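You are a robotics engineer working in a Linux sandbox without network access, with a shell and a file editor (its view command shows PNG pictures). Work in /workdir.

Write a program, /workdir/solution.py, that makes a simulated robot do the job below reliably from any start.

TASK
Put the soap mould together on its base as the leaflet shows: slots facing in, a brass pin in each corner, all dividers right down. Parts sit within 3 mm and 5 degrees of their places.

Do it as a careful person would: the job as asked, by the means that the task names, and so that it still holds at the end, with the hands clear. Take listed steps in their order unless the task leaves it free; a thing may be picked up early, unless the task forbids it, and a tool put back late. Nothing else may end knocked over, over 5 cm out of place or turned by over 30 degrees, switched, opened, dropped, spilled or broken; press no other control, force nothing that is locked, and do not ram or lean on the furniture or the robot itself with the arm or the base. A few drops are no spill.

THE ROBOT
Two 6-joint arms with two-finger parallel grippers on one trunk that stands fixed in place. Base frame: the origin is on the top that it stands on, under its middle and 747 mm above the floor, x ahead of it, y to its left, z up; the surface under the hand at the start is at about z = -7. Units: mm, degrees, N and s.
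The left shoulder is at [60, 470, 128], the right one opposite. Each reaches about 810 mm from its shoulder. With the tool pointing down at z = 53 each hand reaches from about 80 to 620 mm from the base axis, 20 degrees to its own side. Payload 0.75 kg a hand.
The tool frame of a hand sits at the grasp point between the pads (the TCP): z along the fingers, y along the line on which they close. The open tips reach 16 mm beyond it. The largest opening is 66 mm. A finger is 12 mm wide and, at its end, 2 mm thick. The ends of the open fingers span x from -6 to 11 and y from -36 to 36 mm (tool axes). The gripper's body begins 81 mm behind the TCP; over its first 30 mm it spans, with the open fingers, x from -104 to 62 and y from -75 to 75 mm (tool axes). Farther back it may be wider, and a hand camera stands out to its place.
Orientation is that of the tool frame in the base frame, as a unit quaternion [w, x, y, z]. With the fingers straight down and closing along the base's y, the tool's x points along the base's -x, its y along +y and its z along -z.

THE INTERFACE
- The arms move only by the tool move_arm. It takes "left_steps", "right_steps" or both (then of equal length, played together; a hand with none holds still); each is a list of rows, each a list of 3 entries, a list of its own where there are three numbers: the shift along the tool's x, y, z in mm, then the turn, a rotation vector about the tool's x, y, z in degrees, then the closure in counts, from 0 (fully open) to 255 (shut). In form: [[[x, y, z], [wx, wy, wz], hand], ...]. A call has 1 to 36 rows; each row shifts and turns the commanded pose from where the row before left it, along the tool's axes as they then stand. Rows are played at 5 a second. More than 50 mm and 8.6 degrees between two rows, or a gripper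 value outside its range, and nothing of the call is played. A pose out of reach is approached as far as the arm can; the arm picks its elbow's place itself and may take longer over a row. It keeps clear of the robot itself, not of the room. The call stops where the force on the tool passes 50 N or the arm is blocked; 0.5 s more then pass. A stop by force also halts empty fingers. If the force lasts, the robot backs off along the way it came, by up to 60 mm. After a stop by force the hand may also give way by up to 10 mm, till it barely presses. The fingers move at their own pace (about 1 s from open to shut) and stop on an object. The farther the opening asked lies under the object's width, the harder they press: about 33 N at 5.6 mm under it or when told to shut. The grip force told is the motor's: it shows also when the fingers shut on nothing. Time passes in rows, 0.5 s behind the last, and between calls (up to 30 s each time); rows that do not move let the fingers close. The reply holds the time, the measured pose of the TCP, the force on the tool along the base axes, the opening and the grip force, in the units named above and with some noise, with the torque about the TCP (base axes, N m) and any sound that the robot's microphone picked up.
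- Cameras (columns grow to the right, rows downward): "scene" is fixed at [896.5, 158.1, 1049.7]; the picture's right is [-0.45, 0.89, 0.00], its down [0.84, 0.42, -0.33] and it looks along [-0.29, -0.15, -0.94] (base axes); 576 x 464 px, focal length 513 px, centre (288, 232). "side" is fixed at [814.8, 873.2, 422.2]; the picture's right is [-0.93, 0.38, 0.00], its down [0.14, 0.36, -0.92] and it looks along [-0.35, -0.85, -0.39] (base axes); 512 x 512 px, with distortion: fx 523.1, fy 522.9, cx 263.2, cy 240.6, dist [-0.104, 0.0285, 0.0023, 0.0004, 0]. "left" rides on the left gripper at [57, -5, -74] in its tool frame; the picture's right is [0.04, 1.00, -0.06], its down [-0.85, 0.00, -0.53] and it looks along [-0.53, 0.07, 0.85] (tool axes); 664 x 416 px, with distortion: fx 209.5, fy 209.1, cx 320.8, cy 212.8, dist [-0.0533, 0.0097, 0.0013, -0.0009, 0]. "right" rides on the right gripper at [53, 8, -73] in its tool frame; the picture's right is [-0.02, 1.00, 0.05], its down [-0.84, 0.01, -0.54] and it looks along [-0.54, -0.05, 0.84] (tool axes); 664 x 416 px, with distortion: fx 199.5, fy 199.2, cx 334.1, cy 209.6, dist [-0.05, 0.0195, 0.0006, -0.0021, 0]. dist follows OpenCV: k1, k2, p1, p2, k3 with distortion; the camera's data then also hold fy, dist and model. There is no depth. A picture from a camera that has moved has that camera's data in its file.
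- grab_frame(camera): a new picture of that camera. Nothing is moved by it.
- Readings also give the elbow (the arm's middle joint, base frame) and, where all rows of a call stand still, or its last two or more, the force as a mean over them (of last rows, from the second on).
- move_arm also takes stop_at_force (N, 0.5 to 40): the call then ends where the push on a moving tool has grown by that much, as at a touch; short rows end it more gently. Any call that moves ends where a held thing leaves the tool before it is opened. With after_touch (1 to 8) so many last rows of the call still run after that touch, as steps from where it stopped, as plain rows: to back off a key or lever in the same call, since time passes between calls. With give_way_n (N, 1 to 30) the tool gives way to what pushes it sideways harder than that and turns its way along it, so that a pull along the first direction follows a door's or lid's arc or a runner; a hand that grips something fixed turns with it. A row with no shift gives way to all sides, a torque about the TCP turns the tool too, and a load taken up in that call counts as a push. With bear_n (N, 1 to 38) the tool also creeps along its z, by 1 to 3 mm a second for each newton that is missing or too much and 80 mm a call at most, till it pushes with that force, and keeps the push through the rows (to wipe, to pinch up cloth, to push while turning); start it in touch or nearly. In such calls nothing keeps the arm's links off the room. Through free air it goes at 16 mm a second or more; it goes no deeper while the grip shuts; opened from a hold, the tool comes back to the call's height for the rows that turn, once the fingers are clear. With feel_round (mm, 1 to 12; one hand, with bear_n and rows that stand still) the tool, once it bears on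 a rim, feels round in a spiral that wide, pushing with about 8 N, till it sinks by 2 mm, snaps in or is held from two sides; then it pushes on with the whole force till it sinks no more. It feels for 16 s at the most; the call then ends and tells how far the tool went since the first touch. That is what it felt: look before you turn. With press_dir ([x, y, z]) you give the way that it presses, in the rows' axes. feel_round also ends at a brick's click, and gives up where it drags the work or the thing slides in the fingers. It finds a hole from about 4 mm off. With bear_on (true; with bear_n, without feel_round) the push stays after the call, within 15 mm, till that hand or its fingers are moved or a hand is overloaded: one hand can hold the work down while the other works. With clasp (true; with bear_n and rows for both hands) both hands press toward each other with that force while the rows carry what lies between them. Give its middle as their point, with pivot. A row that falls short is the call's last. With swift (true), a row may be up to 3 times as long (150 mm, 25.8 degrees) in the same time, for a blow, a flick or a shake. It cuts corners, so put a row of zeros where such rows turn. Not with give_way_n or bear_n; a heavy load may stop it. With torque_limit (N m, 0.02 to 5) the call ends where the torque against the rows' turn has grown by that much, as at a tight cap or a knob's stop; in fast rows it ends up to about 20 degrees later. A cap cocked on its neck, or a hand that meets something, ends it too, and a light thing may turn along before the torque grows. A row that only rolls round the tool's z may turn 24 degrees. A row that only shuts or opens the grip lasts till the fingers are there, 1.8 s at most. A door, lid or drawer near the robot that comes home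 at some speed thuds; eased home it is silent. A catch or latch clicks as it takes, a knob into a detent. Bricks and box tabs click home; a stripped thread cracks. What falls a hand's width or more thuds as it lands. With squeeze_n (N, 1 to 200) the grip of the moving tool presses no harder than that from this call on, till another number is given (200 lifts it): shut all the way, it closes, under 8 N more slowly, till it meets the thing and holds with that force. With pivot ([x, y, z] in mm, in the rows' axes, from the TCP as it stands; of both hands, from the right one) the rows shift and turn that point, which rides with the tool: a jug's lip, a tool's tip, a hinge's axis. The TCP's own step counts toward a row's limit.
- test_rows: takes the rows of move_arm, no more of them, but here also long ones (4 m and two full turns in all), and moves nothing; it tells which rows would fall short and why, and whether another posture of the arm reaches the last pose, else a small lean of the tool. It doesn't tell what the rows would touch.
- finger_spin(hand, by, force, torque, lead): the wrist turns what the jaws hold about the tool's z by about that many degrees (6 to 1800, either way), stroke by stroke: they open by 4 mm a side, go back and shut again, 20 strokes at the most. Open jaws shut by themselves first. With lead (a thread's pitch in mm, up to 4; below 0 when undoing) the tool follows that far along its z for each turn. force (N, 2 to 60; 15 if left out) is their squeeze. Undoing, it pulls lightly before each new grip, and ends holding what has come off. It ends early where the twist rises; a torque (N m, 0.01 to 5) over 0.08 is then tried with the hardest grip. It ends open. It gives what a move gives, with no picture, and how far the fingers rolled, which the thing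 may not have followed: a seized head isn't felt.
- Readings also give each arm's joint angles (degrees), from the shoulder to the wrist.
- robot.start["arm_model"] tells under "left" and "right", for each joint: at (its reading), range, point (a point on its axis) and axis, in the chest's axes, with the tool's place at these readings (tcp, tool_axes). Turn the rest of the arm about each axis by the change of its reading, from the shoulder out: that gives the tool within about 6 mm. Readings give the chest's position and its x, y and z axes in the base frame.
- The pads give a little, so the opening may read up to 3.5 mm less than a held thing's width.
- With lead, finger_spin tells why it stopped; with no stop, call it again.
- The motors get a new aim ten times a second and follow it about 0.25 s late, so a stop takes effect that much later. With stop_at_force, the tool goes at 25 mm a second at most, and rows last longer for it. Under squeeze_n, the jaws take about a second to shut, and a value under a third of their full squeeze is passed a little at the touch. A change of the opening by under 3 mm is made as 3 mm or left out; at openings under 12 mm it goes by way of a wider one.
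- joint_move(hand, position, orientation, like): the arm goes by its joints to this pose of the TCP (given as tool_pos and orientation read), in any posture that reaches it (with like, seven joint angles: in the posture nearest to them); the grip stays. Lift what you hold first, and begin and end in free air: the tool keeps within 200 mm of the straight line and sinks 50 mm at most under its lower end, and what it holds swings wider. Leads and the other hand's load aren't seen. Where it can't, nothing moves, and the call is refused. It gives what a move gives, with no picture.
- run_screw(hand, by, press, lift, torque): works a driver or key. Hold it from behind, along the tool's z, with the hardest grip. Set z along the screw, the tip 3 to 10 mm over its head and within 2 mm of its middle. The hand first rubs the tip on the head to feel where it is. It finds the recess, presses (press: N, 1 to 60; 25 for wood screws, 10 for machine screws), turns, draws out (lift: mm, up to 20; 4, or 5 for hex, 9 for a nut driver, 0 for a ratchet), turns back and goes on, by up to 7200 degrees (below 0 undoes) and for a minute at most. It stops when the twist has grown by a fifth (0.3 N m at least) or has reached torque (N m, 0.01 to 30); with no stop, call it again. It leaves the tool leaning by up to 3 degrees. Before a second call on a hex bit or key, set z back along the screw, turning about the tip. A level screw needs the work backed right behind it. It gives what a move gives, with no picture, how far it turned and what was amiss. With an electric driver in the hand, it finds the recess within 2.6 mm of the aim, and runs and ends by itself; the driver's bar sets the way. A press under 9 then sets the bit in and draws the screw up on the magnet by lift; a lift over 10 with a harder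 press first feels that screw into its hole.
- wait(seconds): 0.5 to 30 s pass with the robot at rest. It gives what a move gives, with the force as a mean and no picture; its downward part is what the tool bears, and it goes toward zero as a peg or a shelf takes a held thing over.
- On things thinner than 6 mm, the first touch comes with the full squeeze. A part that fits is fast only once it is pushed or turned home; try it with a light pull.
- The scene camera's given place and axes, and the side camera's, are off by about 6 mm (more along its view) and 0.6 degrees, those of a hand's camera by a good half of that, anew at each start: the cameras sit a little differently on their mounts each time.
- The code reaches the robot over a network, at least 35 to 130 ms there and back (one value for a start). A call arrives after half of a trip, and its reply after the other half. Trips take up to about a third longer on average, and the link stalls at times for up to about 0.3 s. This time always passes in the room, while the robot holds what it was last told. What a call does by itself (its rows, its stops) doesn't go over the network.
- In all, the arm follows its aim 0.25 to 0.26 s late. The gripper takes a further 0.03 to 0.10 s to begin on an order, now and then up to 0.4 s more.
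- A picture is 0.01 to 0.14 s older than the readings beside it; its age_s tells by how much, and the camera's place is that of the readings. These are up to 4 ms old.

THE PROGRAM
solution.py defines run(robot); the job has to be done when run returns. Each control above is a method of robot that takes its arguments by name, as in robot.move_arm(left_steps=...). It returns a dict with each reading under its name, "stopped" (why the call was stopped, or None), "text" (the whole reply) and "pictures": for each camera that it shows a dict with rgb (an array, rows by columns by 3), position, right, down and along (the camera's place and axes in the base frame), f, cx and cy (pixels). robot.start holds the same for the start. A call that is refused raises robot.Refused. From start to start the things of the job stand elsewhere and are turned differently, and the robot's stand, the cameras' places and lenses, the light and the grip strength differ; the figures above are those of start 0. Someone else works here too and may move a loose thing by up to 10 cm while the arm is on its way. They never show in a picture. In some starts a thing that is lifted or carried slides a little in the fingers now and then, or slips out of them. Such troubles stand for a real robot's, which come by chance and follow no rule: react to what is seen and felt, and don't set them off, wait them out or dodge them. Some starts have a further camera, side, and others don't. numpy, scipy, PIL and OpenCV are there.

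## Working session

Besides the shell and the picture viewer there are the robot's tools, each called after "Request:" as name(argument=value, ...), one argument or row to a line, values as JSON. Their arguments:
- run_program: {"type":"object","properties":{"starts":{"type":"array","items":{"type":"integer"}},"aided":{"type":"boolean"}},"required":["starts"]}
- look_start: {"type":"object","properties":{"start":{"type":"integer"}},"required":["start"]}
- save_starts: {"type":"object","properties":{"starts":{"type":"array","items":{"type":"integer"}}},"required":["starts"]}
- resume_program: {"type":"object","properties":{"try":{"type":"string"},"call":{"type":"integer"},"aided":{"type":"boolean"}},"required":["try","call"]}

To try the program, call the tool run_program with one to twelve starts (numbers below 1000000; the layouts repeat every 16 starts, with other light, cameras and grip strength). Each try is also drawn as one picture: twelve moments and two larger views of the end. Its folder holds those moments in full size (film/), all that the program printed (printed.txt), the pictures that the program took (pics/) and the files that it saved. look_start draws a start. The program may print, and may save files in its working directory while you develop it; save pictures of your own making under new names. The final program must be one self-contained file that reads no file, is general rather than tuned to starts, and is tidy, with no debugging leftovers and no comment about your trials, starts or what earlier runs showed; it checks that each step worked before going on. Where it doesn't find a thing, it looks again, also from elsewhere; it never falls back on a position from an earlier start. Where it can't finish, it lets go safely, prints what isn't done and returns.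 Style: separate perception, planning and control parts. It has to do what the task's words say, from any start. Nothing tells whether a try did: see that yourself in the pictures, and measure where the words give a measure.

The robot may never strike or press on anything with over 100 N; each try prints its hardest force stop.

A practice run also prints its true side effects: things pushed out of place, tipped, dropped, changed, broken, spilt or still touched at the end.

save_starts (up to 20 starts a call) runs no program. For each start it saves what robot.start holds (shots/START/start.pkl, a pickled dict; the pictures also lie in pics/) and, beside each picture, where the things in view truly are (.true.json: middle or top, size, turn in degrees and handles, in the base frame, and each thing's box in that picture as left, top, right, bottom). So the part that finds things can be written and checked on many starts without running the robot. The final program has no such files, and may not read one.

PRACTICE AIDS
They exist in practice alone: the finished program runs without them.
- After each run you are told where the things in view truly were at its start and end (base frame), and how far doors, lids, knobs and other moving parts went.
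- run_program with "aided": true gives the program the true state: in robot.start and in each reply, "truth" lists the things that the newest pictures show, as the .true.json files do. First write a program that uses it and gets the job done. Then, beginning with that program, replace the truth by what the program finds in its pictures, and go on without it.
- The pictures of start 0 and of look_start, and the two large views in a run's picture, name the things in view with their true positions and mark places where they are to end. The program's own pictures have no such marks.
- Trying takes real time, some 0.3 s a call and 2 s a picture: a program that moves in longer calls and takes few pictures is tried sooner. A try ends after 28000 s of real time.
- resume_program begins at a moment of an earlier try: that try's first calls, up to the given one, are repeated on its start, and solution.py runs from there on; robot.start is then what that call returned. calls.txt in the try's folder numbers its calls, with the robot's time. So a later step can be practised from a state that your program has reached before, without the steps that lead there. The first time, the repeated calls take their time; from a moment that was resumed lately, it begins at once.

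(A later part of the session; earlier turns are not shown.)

View /workdir/start0/pics/000_scene.png

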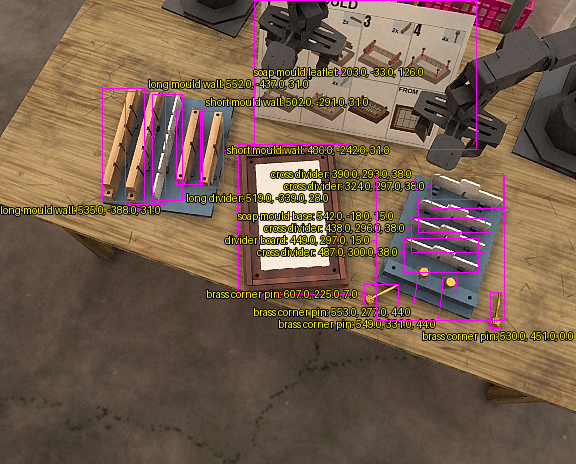

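```bash
cd /workdir && cat solution.py dev/fitkin.py dev/fitfinger.py dev/fitctl.py dev/fitgeo.py tr.py mont.py crop.py; ls runs runs/008_start0/pics | head -60; cat shots/0/pics/000_scene.true.json | head -c 1500
```

```text
import sys; sys.path.insert(0,'/workdir/dev')
from kin import *
import pickle,time
def run(robot):
    H=['left','right']; t00=time.time()
    qc={h:joints(robot.start,h) for h in H}; log=[]; g={'left':0,'right':0}; st={}
    def mv(tg,n=None,hold=0,tag='',**k):
        if n is None:
            n=1
            for h in tg:
                r_=row(fk(h,qc[h]),fk(h,tg[h]),0); n=max(n,int(np.linalg.norm(r_[0])/25)+1,int(np.linalg.norm(r_[1])/5)+1,int(np.abs(tg[h]-qc[h]).max()/5)+1)
        a={}
        for h in tg:
            P=[fk(h,qc[h]+(tg[h]-qc[h])*min(1,i/n)) for i in range(n+1+hold)]
            a[h+'_steps']=[row(P[i],P[i+1],g[h]) for i in range(n+hold)]; qc[h]=np.array(tg[h])
        for i in range(0,n+hold,36): r=robot.move_arm(**{k_:v[i:i+36] for k_,v in a.items()},**k)
        log.append(dict(tag=tag,qc=dict(qc),r={k:v for k,v in r.items() if k not in('truth','pictures')},n=n+hold))
    def pic(c):
        p=robot.grab_frame(camera=c); log[-1].setdefault('pics',{})[c]=p['pictures'][c]; log[-1]['truth']=p.get('truth')
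    park={'left':ik('left',down(380,520,230,0)),'right':ik('right',down(380,-520,230,0))}
    mv(park,tag='park');pic('scene');pic('side')
    rng=np.random.default_rng(1)
    for h in H:
        sg=1 if h=='left' else -1; n=0
        while n<22:
            x,y,z=rng.uniform(450,640),sg*rng.uniform(-40,380),rng.uniform(130,190); az=np.arctan2(y-sg*470,x-60)
            T=down(x,y,z,np.degrees(az)+rng.uniform(-160,160)); a=az+rng.uniform(-1.2,1.2)
            T[:3,:3]=Rz(a)@Ry(-np.radians(rng.uniform(0,45)))@Rz(-a)@T[:3,:3]; q=ik(h,T)
            if q[2]<35 or abs(q[5])>168: continue
            if min(fk(h,qc[h]+(q-qc[h])*t)[2,3] for t in np.linspace(0,1,10))<125: continue
            n+=1; g[h]=int(rng.choice([0,100,200,255])); mv({h:q},hold=2,tag='rnd'); pic(h)
            if n%8==0:
                for d in (1,-1):
                    mv({h:q+d*np.array([2,-3,3,3,3,3])},n=3,tag='x'); mv({h:q},n=3,tag='back'); pic(h)
        g[h]=0; mv({h:park[h]},tag='park')
    c=robot.start['pictures']['side']; p=c['position']+c['along']*430
    if p[1]>300 and np.hypot(p[0]-60,p[1]-470)<640:
        p=np.array([560,560,150]); az=np.degrees(np.arctan2(*(c['position']-p)[1::-1]))
        for d,gg in((0,0),(-90,0),(-180,0),(-180,255),(-135,0)):
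            g['left']=gg; mv({'left':ik('left',down(*p,az+d))},hold=5,tag='hand'); pic('side')
    pickle.dump(log,open('log.pkl','wb')); print(t00,time.time())
from fitgeo import *
import kin
from kin import pose,fk,jread,joints,jac
R=[(h,e['r']) for st in(0,3,15) for e in pickle.load(open(f'runs/008_start{st}/log.pkl','rb')) for h in e['qc'] if e['tag']=='rnd' and h in e.get('pics',{})]
def res(x):
    kin.L1,kin.L2,kin.L3,kin.OFF=x[:4]; 
    return np.concatenate([to_twist(inverse(shift(0,0,x[4]+r['chest position'][2]-127.9)@fk(h,jread(r,h))@from_twist([x[5],x[6],0,*x[7:10]]))@pose(r,h))*[1,1,1,5,5,5] for h,r in R])
o=least_squares(res,[306,300,199.7,.197,0,0,0,0,0,0]); print(o.x,np.degrees(o.x[3]),o.fun.reshape(-1,6).std(0)); res(o.x)
D=pickle.load(open('v/geo2.pkl','rb'))
for st in D:
  for h in('left','right'):
    V=[(joints(e['r'],h),e['qc'][h],pose(e['r'],h),camera_pose(p),T,e) for hh,e,p,T in D[st]['views'] if hh==h]
    A=[];b=[];Js=[]
    for q,qc,Tt,Tc,T,e in V:
        J=jac(h,q); c=Tc[:3,3]; Jc=J.copy(); Jc[:3]+=np.cross(J[3:].T,c-Tt[:3,3]).T*np.pi/180
        err=np.r_[T[:3,3]-c,Rotation.from_matrix(T[:3,:3]@Tc[:3,:3].T).as_rotvec(degrees=True)]
        Jm=J[:3]+np.cross(J[3:].T,-Tt[:3,2]*100).T*np.pi/180; grav=-Jm[2]*180/np.pi/np.array([1,500,300,100,100,100])
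        M=np.zeros((6,6)); M[:3,:3]=M[3:,3:]=Tc[:3,:3]
        A.append(np.hstack([Jc,M,(Jc*grav)[:,1:5],np.eye(6)[:,:3]])); b.append(err); Js.append(Jc)
    A=np.array(A);b=np.array(b); W=np.array([1,1,1,3,3,3.]); print(st,h,'raw',np.sqrt((b**2).mean(0)))
    for cols in(np.r_[0:12,16:19],np.r_[0:19]):
        pr=np.r_[[2]*6,2,2,2,.3,.3,.3,[2]*4,[.5]*3][cols]; w=np.ones(len(b))
        for _ in range(5):
            a=(A[:,:,cols]*W[:,None]*w[:,None,None]).reshape(-1,len(cols)); x=np.linalg.solve(a.T@a+np.diag(pr**-2.),a.T@(b*W*w[:,None]).ravel()); r=b-A[:,:,cols]@x; w=1/np.sqrt(1+((r*W)**2).sum(1)/16)
        print('  ',x,'res',1.48*np.median(np.abs(r),0))
    if st==0:
        rq=np.array([np.linalg.solve(J,e) for J,e in zip(Js,r)]); print('   joint res',rq.std(0)); dq=np.sign(np.diff([v[1] for v in V],axis=0)); print('   backlash',(rq[1:]*dq).mean(0))
        for i,v in enumerate(V):
            if v[5]['tag']=='back': print('   back',rq[i])
from fitgeo import *
from kin import pose
import os
F0=dict(x0=-2,x1=6,t=2,yi=0,zt=16,X0=-23,X1=27,gi=5,go=26,dx=0)
def fingers(p,w):
    g=type('G',(),p); so=[]
    for k in(1,-1):
        ring=lambda x0,x1,a,b,z:[(x0+k*g.dx,k*(w/2+a),z),(x1+k*g.dx,k*(w/2+a),z),(x1+k*g.dx,k*(w/2+b),z),(x0+k*g.dx,k*(w/2+b),z)]
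        so.append(Solid(ring(g.x0,g.x1,g.yi,g.t,g.zt),ring(g.X0,g.X1,g.gi,g.go,-40),BLACK))
    return Shape(so)
V=[]
def add(p,r,h):
    T=pose(r,h); return View(p,None),r[h+'_width'],T,inverse(T)@camera_pose(p)
for st in os.listdir('shots'):
    d=pickle.load(open(f'shots/{st}/start.pkl','rb'))
    for h in('left','right'): V.append([add(d['pictures'][h],d,h)])
for st in(0,3,15):
    L=pickle.load(open(f'runs/008_start{st}/log.pkl','rb'))
    for h in('left','right'): V.append([add(e['pics'][h],e['r'],h) for e in L if h in e.get('pics',{})][:12])
G=[]
for grp in V:
    tool=Node('tool',grp[0][2]); cam=Node('cam',grp[0][2]@grp[0][3],parent=tool); G.append((tool,Freedom(cam,[2,2,2.5,.25,.25,.25]),grp))
    for v,*_ in grp: v.camera=cam
P=dict(F0);keys=list(P)
for it,width in enumerate([8,6,4,3,2,1.5,1,1]):
    Hs=np.eye(len(keys))/25; gs=np.array([F0[k]-P[k] for k in keys])/25; back=[];sup=[]
    for tool,f,grp in G:
        K=len(keys); H=np.zeros((6+K,6+K)); g=np.zeros(6+K); H[:6,:6]=np.diag(f.spread**-2); g[:6]=-f.twist/f.spread**2
        for v,wd,T,_ in grp:
            tool.pose=T; tool.shape=fingers(P,wd); o=Outline(v,[tool],spacing=2)
            D=np.stack([(fingers({**P,k:P[k]+.01},wd).edges[:,:2]-tool.shape.edges[:,:2])/.01 for k in keys],2)
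            off,mer,nor=o.candidates(np.ceil(2.5*width)); vote=mer*np.exp(-.5*(off/width)**2); pk=np.arange(len(o)),vote.argmax(1); w=vote[pk]/(vote[pk]+.15)
            x=apply(inverse(T),o.points); w=w*(x[:,2]>-25)*.3; sup.append(w[x[:,2]>-25].mean()/.3); a=tool.shape.edges[:,0]; d=tool.shape.edges[:,1]-a
            t=np.clip(((x[:,None]-a)*d).sum(2)/(d*d).sum(1),0,1); e=np.linalg.norm(x[:,None]-a-t[...,None]*d,axis=2).argmin(1); t=t[np.arange(len(e)),e][:,None,None]
            dx=(D[e,0]*(1-t)+D[e,1]*t)@T[:3,:3].T; X=o.points[:,None]
            J=np.hstack([np.einsum('nkc,nc->nk',o.flow(f),nor),((v.project(X+.01*dx)-v.project(X))*100*nor[:,None]).sum(2)])
            H+=(J.T*w)@J; g+=J.T@(w*off[pk])
        A=np.linalg.inv(H[:6,:6]); Hs+=H[6:,6:]-H[6:,:6]@A@H[:6,6:]; gs+=g[6:]-H[6:,:6]@A@g[:6]; back.append((f,A@g[:6],A@H[:6,6:]))
    dp=np.linalg.solve(Hs,gs)
    for k,d in zip(keys,dp): P[k]+=d
    for f,a,B in back: f.set(f.twist+a-B@dp)
    print(round(np.mean(sup),2),{k:round(float(v),1) for k,v in P.items()})
tw=np.array([f.twist for _,f,_ in G]); print(tw.mean(0),tw.std(0)); print(tw[-6:])
m=np.array([g[2][0][3][:3,3] for g in G]); print(m.min(0),m.max(0))
from fitgeo import *
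from kin import pose,fk,jread,joints,jac,ik
for st in(0,3,15):
  L=pickle.load(open(f'runs/008_start{st}/log.pkl','rb')); d0=pickle.load(open(f'shots/{st}/start.pkl','rb'))
  for h in('left','right'):
    E=[e for e in L if h in e['qc']]; C=np.array([e['qc'][h] for e in E]); Q=np.array([joints(e['r'],h) for e in E]); dq=np.diff(C,axis=0); ok=np.abs(dq)>2; sg=np.sign(dq); C=C[1:];Q=Q[1:];E=E[1:]
    T0=fk(h,joints(d0,h))
    def cmd(x): return np.array([ik(h,T0@from_twist(x[:6])@inverse(T0)@fk(h,c)) for c in C])
    def res(x): return np.r_[((Q-cmd(x)+sg*x[6:12]-np.r_[0,x[12:14],0,0,0])*ok).ravel(),x[:3]*.01]
    o=least_squares(res,np.zeros(14),loss='soft_l1',f_scale=.2); print(st,h,'C',o.x[:6],'vert',to_twist(inverse(T0)@frame(np.diag([-1,1,-1.]),T0[:3,3]))[3:],'play',o.x[6:12],'sag',o.x[12:],'res',o.fun[:-3].reshape(-1,6).std(0))
    tau=np.array([(jac(h,q)*np.r_[[.0573]*3,1,1,1][:,None]).T@np.r_[e['r'][h+'_ft_force'],e['r'][h+'_torque']] for q,e in zip(Q,E)]); dd=Q-cmd(o.x)
    print('   fric Nm',(tau*sg*ok).sum(0)/ok.sum(0),'K Nm/deg',np.array([np.polyfit(dd[:,j],tau[:,j],1)[0] for j in range(6)]),'mean',tau.mean(0))
L=pickle.load(open('runs/005_start0/log.pkl','rb'));h='right'
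for e in L[-16:-4]:
    q=joints(e['r'],h); print(q-e['qc'][h],(jac(h,q)*np.r_[[.0573]*3,1,1,1][:,None]).T@np.r_[e['r'][h+'_ft_force'],e['r'][h+'_torque']])
from pshapes import *; from truth import *
import pickle,time,json
exec(open('/workdir/src/c_vision.py').read())
np.set_printoptions(precision=2,suppress=True,linewidth=200)
def darkmask(v):
    im=v.rgb; m=((im.max(2)<95)&(im.max(2)-im.min(2)<12)).astype(np.uint8); m=cv2.morphologyEx(m,cv2.MORPH_OPEN,np.ones((5,5)))
    n,l=cv2.connectedComponents(m); ids=set(l[-3])-{0}; v.blind=cv2.dilate(np.isin(l,list(ids)).astype(np.uint8),np.ones((7,7)))
def draw(o,sc=2):
    v=o.view; im=cv2.resize(v.rgb[...,::-1].astype(np.uint8),None,fx=sc,fy=sc,interpolation=cv2.INTER_CUBIC)
    if len(o):
        sp=o.support(); px,_=o.update()
        for p,s in zip(px,sp): cv2.circle(im,tuple(((p+.5)*sc*16-8).astype(int).tolist()),16,(0,255,0) if s>.5 else (255,0,255),-1,cv2.LINE_AA,4)
    return im
if __name__=='__main__':
    s,B=truth_poses(things(0)+[dict(name='mould wall board',centre=[519,-339,7],yaw=109,tilt=0)]); S=shapes(P0,s)
    bodies=[Node(k,T,S[k]) for k,T in B if not(k=='pin' and abs(T[2,2])<.9)]
    pics=[p for i,(c,r,p) in enumerate(pickle.load(open('runs/004_start0/log.pkl','rb'))) if i in(0,1,2,13,14,15,16,17,18)]
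    L=pickle.load(open('runs/005_start0/log.pkl','rb')); pics+=[e['pics']['right'] for e in L[-23:-16] if 'pics' in e]+[[e for e in L if e['tag']=='go'][1]['pics']['left']]
    views=[];ims=[]
    for p in pics:
        t=time.time(); v=View(p,Node('cam',camera_pose(p))); darkmask(v); o=Outline(v,bodies); t1=time.time()
        f=Freedom(v.camera,[8,8,8,3,3,3]); search([o],f,30); t2=time.time(); o=Outline(v,bodies); refine([o],[f],(4,3,2,2,1.5)); views.append(v)
        o=Outline(v,bodies);print(len(o),f.twist,o.support().mean(),t1-t,t2-t1,time.time()-t2); ims.append(draw(o,1))
    pickle.dump((pics,[v.camera.pose for v in views],[(b.kind,b.pose) for b in bodies],s),open('v/geo.pkl','wb'))
    ims=ims[::2]+[ims[-1]]
    cv2.imwrite('v/a.png',np.vstack([np.hstack(ims[i:i+3]) for i in range(0,9,3)]))
import json,glob,sys,pickle
def things(s):
    out=[]
    for c in ['scene','side','left','right']:
        try: t=json.load(open(f'shots/{s}/pics/000_{c}.true.json'))['things']
        except: continue
        for a in t:
            if not any(a['name']==b['name'] and a.get('centre')==b.get('centre') for b in out): out.append(a)
    return out
if __name__=='__main__':
  for s in sys.argv[1:]:
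    d=pickle.load(open(f'shots/{s}/start.pkl','rb'))
    print('==',s,d['left_tool_pos'],d['right_tool_pos'],list(d['pictures']),d['pictures']['scene']['position'],d['pictures']['scene']['f'])
    for a in sorted(things(s),key=lambda a:a['name']):
        print(a['name'][:11],*[int(v) for v in a['centre']],'|',*[int(v) for v in a['size']],'|',int(a['yaw']),a['tilt'],end=' ; ')
    print()
import sys,cv2,numpy as np
out=sys.argv[1]; cols=int(sys.argv[2]); sc=float(sys.argv[3]); fs=sys.argv[4:]
ims=[]
for f in fs:
    im=cv2.imread(f); im=cv2.resize(im,None,fx=sc,fy=sc,interpolation=cv2.INTER_CUBIC if sc>1 else cv2.INTER_AREA)
    cv2.putText(im,'/'.join(f.split('/')[-3:]).replace('/pics',''),(5,15),0,0.45,(0,255,255),1); ims.append(im)
H=max(i.shape[0] for i in ims);W=max(i.shape[1] for i in ims)
ims=[cv2.copyMakeBorder(i,0,H-i.shape[0],0,W-i.shape[1],0) for i in ims]
while len(ims)%cols: ims.append(ims[0]*0)
cv2.imwrite(out,np.vstack([np.hstack(ims[i:i+cols]) for i in range(0,len(ims),cols)]))
import sys,cv2,numpy as np
# crop.py out scale cols file:x0,y0,x1,y1 ...
out=sys.argv[1]; sc=float(sys.argv[2]); cols=int(sys.argv[3]); ims=[]
for a in sys.argv[4:]:
    f,b=a.split(':'); x0,y0,x1,y1=map(int,b.split(','))
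    ims.append(cv2.resize(cv2.imread(f)[y0:y1,x0:x1],None,fx=sc,fy=sc,interpolation=cv2.INTER_CUBIC))
H=max(i.shape[0] for i in ims);W=max(i.shape[1] for i in ims)
ims=[cv2.copyMakeBorder(i,0,H-i.shape[0],0,W-i.shape[1],0) for i in ims]
while len(ims)%cols: ims.append(ims[0]*0)
cv2.imwrite(out,np.vstack([np.hstack(ims[i:i+cols]) for i in range(0,len(ims),cols)]))
runs:
002_start3
003_start0
004_start0
005_start0
008_start0
008_start15
008_start3

runs/008_start0/pics:
000_left.json
000_left.png
000_right.json
000_right.png
000_scene.json
000_scene.png
000_side.json
000_side.png
002_scene.json
002_scene.png
003_side.json
003_side.png
006_left.json
006_left.png
008_left.json
008_left.png
011_left.json
011_left.png
013_left.json
013_left.png
016_left.json
016_left.png
020_left.json
020_left.png
022_left.json
022_left.png
025_left.json
025_left.png
028_left.json
028_left.png
031_left.json
031_left.png
035_left.json
035_left.png
037_left.json
037_left.png
040_left.json
040_left.png
043_left.json
043_left.png
046_left.json
046_left.png
048_left.json
048_left.png
051_left.json
051_left.png
054_left.json
054_left.png
057_left.json
057_left.png
{"time_s": 0.0, "things": [{"name": "soap mould base", "centre": [542.0, -18.0, 15.0], "size": [322.0, 215.0, 43.0], "yaw": 31.0, "tilt": 0, "foot_top_z": [-7.0, 36.0], "box": [238, 144, 349, 294]}, {"name": "long mould wall", "centre": [552.0, -437.0, 31.0], "size": [277.0, 17.0, 49.0], "yaw": 19.0, "tilt": 0, "foot_top_z": [6.0, 55.0], "box": [102, 88, 144, 201]}, {"name": "short mould wall", "centre": [502.0, -291.0, 31.0], "size": [176.0, 17.0, 49.0], "yaw": 19.0, "tilt": 0, "foot_top_z": [6.0, 55.0], "box": [176, 109, 202, 184]}, {"name": "long mould wall", "centre": [535.0, -388.0, 31.0], "size": [277.0, 17.0, 49.0], "yaw": 19.0, "tilt":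 0, "foot_top_z": [6.0, 55.0], "box": [125, 91, 165, 204]}, {"name": "short mould wall", "centre": [486.0, -242.0, 31.0], "size": [176.0, 17.0, 49.0], "yaw": 19.0, "tilt": 0, "foot_top_z": [6.0, 55.0], "box": [200, 111, 223, 187]}, {"name": "long divider", "centre": [519.0, -339.0, 28.0], "size": [250.0, 4.0, 44.0], "yaw": 19.0, "tilt": 0, "foot_top_z": [6.0, 50.0], "box": [152, 94, 182, 200]}, {"name": "cross divider", "centre": [324.0, 297.0, 38.0], "size": [149.0, 4.0, 63.0], "yaw": -87.0, "tilt": 0, "foot_top_z": [6.0, 69.0], "box": [431, 173, 503, 208]}, {"name": "brass corner pin", "centre": [607.0, 225.0, 7.0], "size": [19.0, 19.0, 76.0], "yaw": -20.0, "tilt": 96, "foot_top_z": [-7.0, 21.0], "box": [364, 284, 398, 305]}, {"name": "cross divider", "centre": [390.0, 293.0, 38.0], "size": [149.0, 4.0, 63.0], "yaw": -86.0, "tilt": 0, 
```

```bash
cd /workdir && python mont.py v/m.png 4 0.85 $(for s in 16 17 18 19 20 21 22 23 24 25 26 27 28 29 30 31; do echo shots/$s/pics/000_scene.png; done) ; ls -la v | head -50
```

```text
total 171328
drwxr-xr-x 2 agent agent      4096 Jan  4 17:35 .
drwxr-xr-x 9 agent agent      4096 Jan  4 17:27 ..
-rw-r--r-- 1 agent agent      1682 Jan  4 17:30 P.json
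-rw-r--r-- 1 agent agent   2524666 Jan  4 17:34 a.png
-rw-r--r-- 1 agent agent   1419090 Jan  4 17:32 b.png
-rw-r--r-- 1 agent agent  13271707 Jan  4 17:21 geo.pkl
-rw-r--r-- 1 agent agent 141677393 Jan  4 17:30 geo2.pkl
-rw-r--r-- 1 agent agent      2660 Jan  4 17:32 k.txt
-rw-r--r-- 1 agent agent   5256052 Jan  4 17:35 m.png
-rw-r--r-- 1 agent agent   2607585 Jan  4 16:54 s0.png
-rw-r--r-- 1 agent agent   2043862 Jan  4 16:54 s0s.png
-rw-r--r-- 1 agent agent   2896525 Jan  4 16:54 sc0.png
-rw-r--r-- 1 agent agent    887857 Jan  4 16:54 sc12.png
-rw-r--r-- 1 agent agent   2816186 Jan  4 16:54 sc6.png
```

View /workdir/v/m.png

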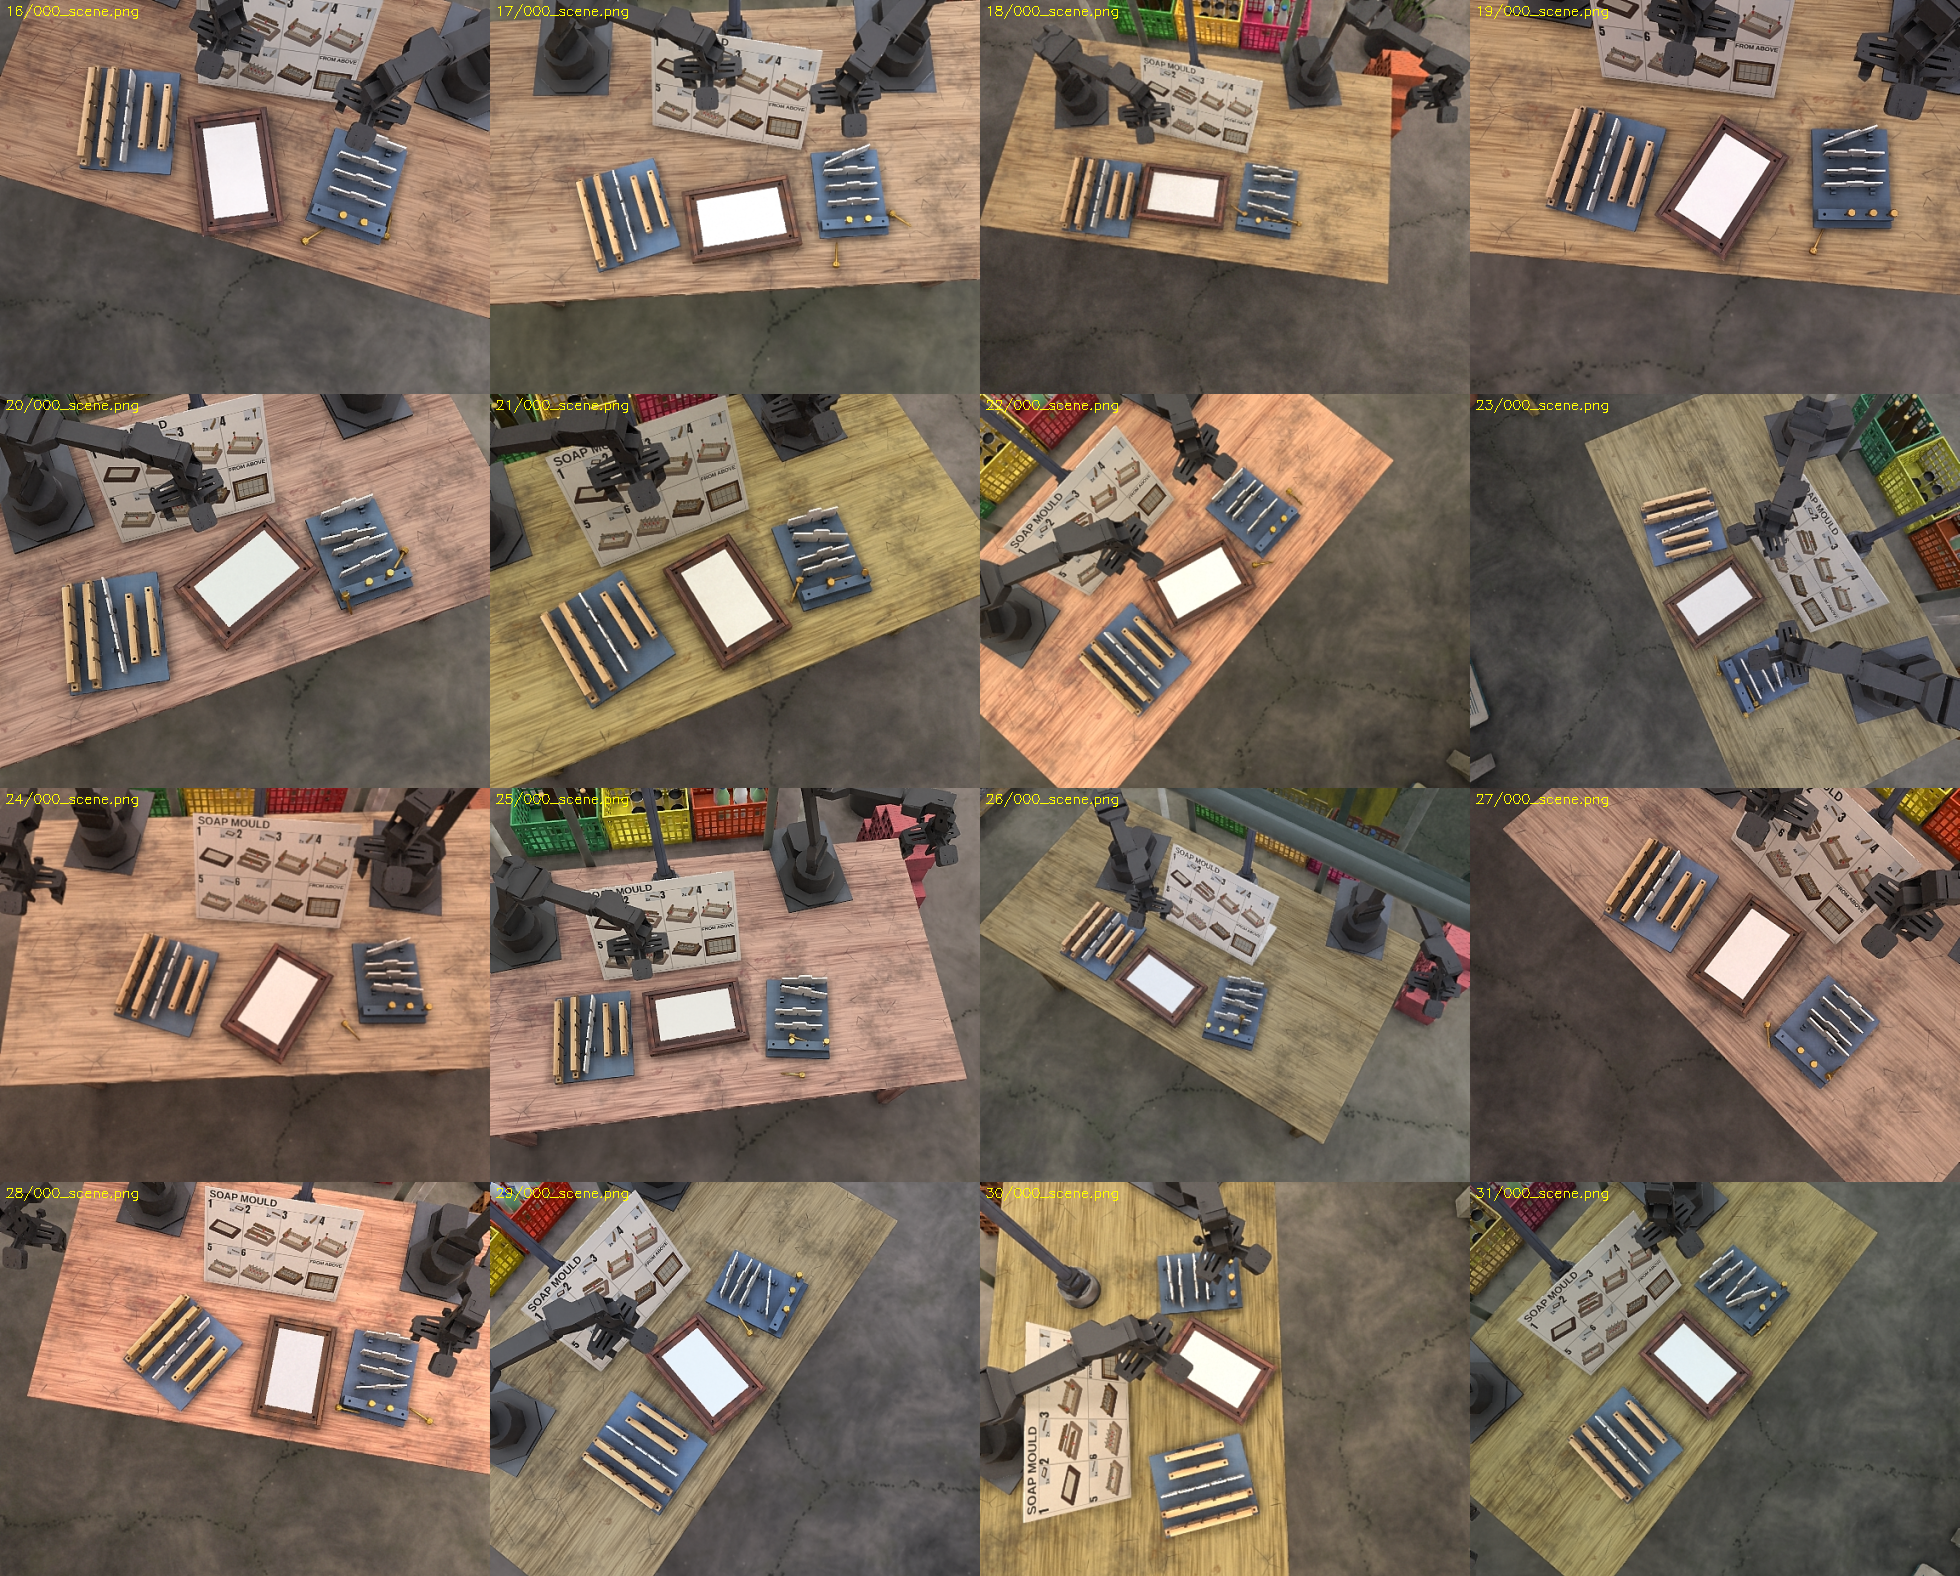

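```bash
cd /workdir && python mont.py v/m2.png 3 1 $(ls runs/008_start0/pics/*left.png | sed -n '2p;5p;9p') $(ls runs/008_start0/pics/*right.png | sed -n '3p;6p;10p') $(ls runs/008_start3/pics/*left.png | sed -n '4p') $(ls runs/008_start3/pics/*right.png | sed -n '4p') $(ls runs/008_start15/pics/*left.png | sed -n '4p')
```

```text
(no output)
```

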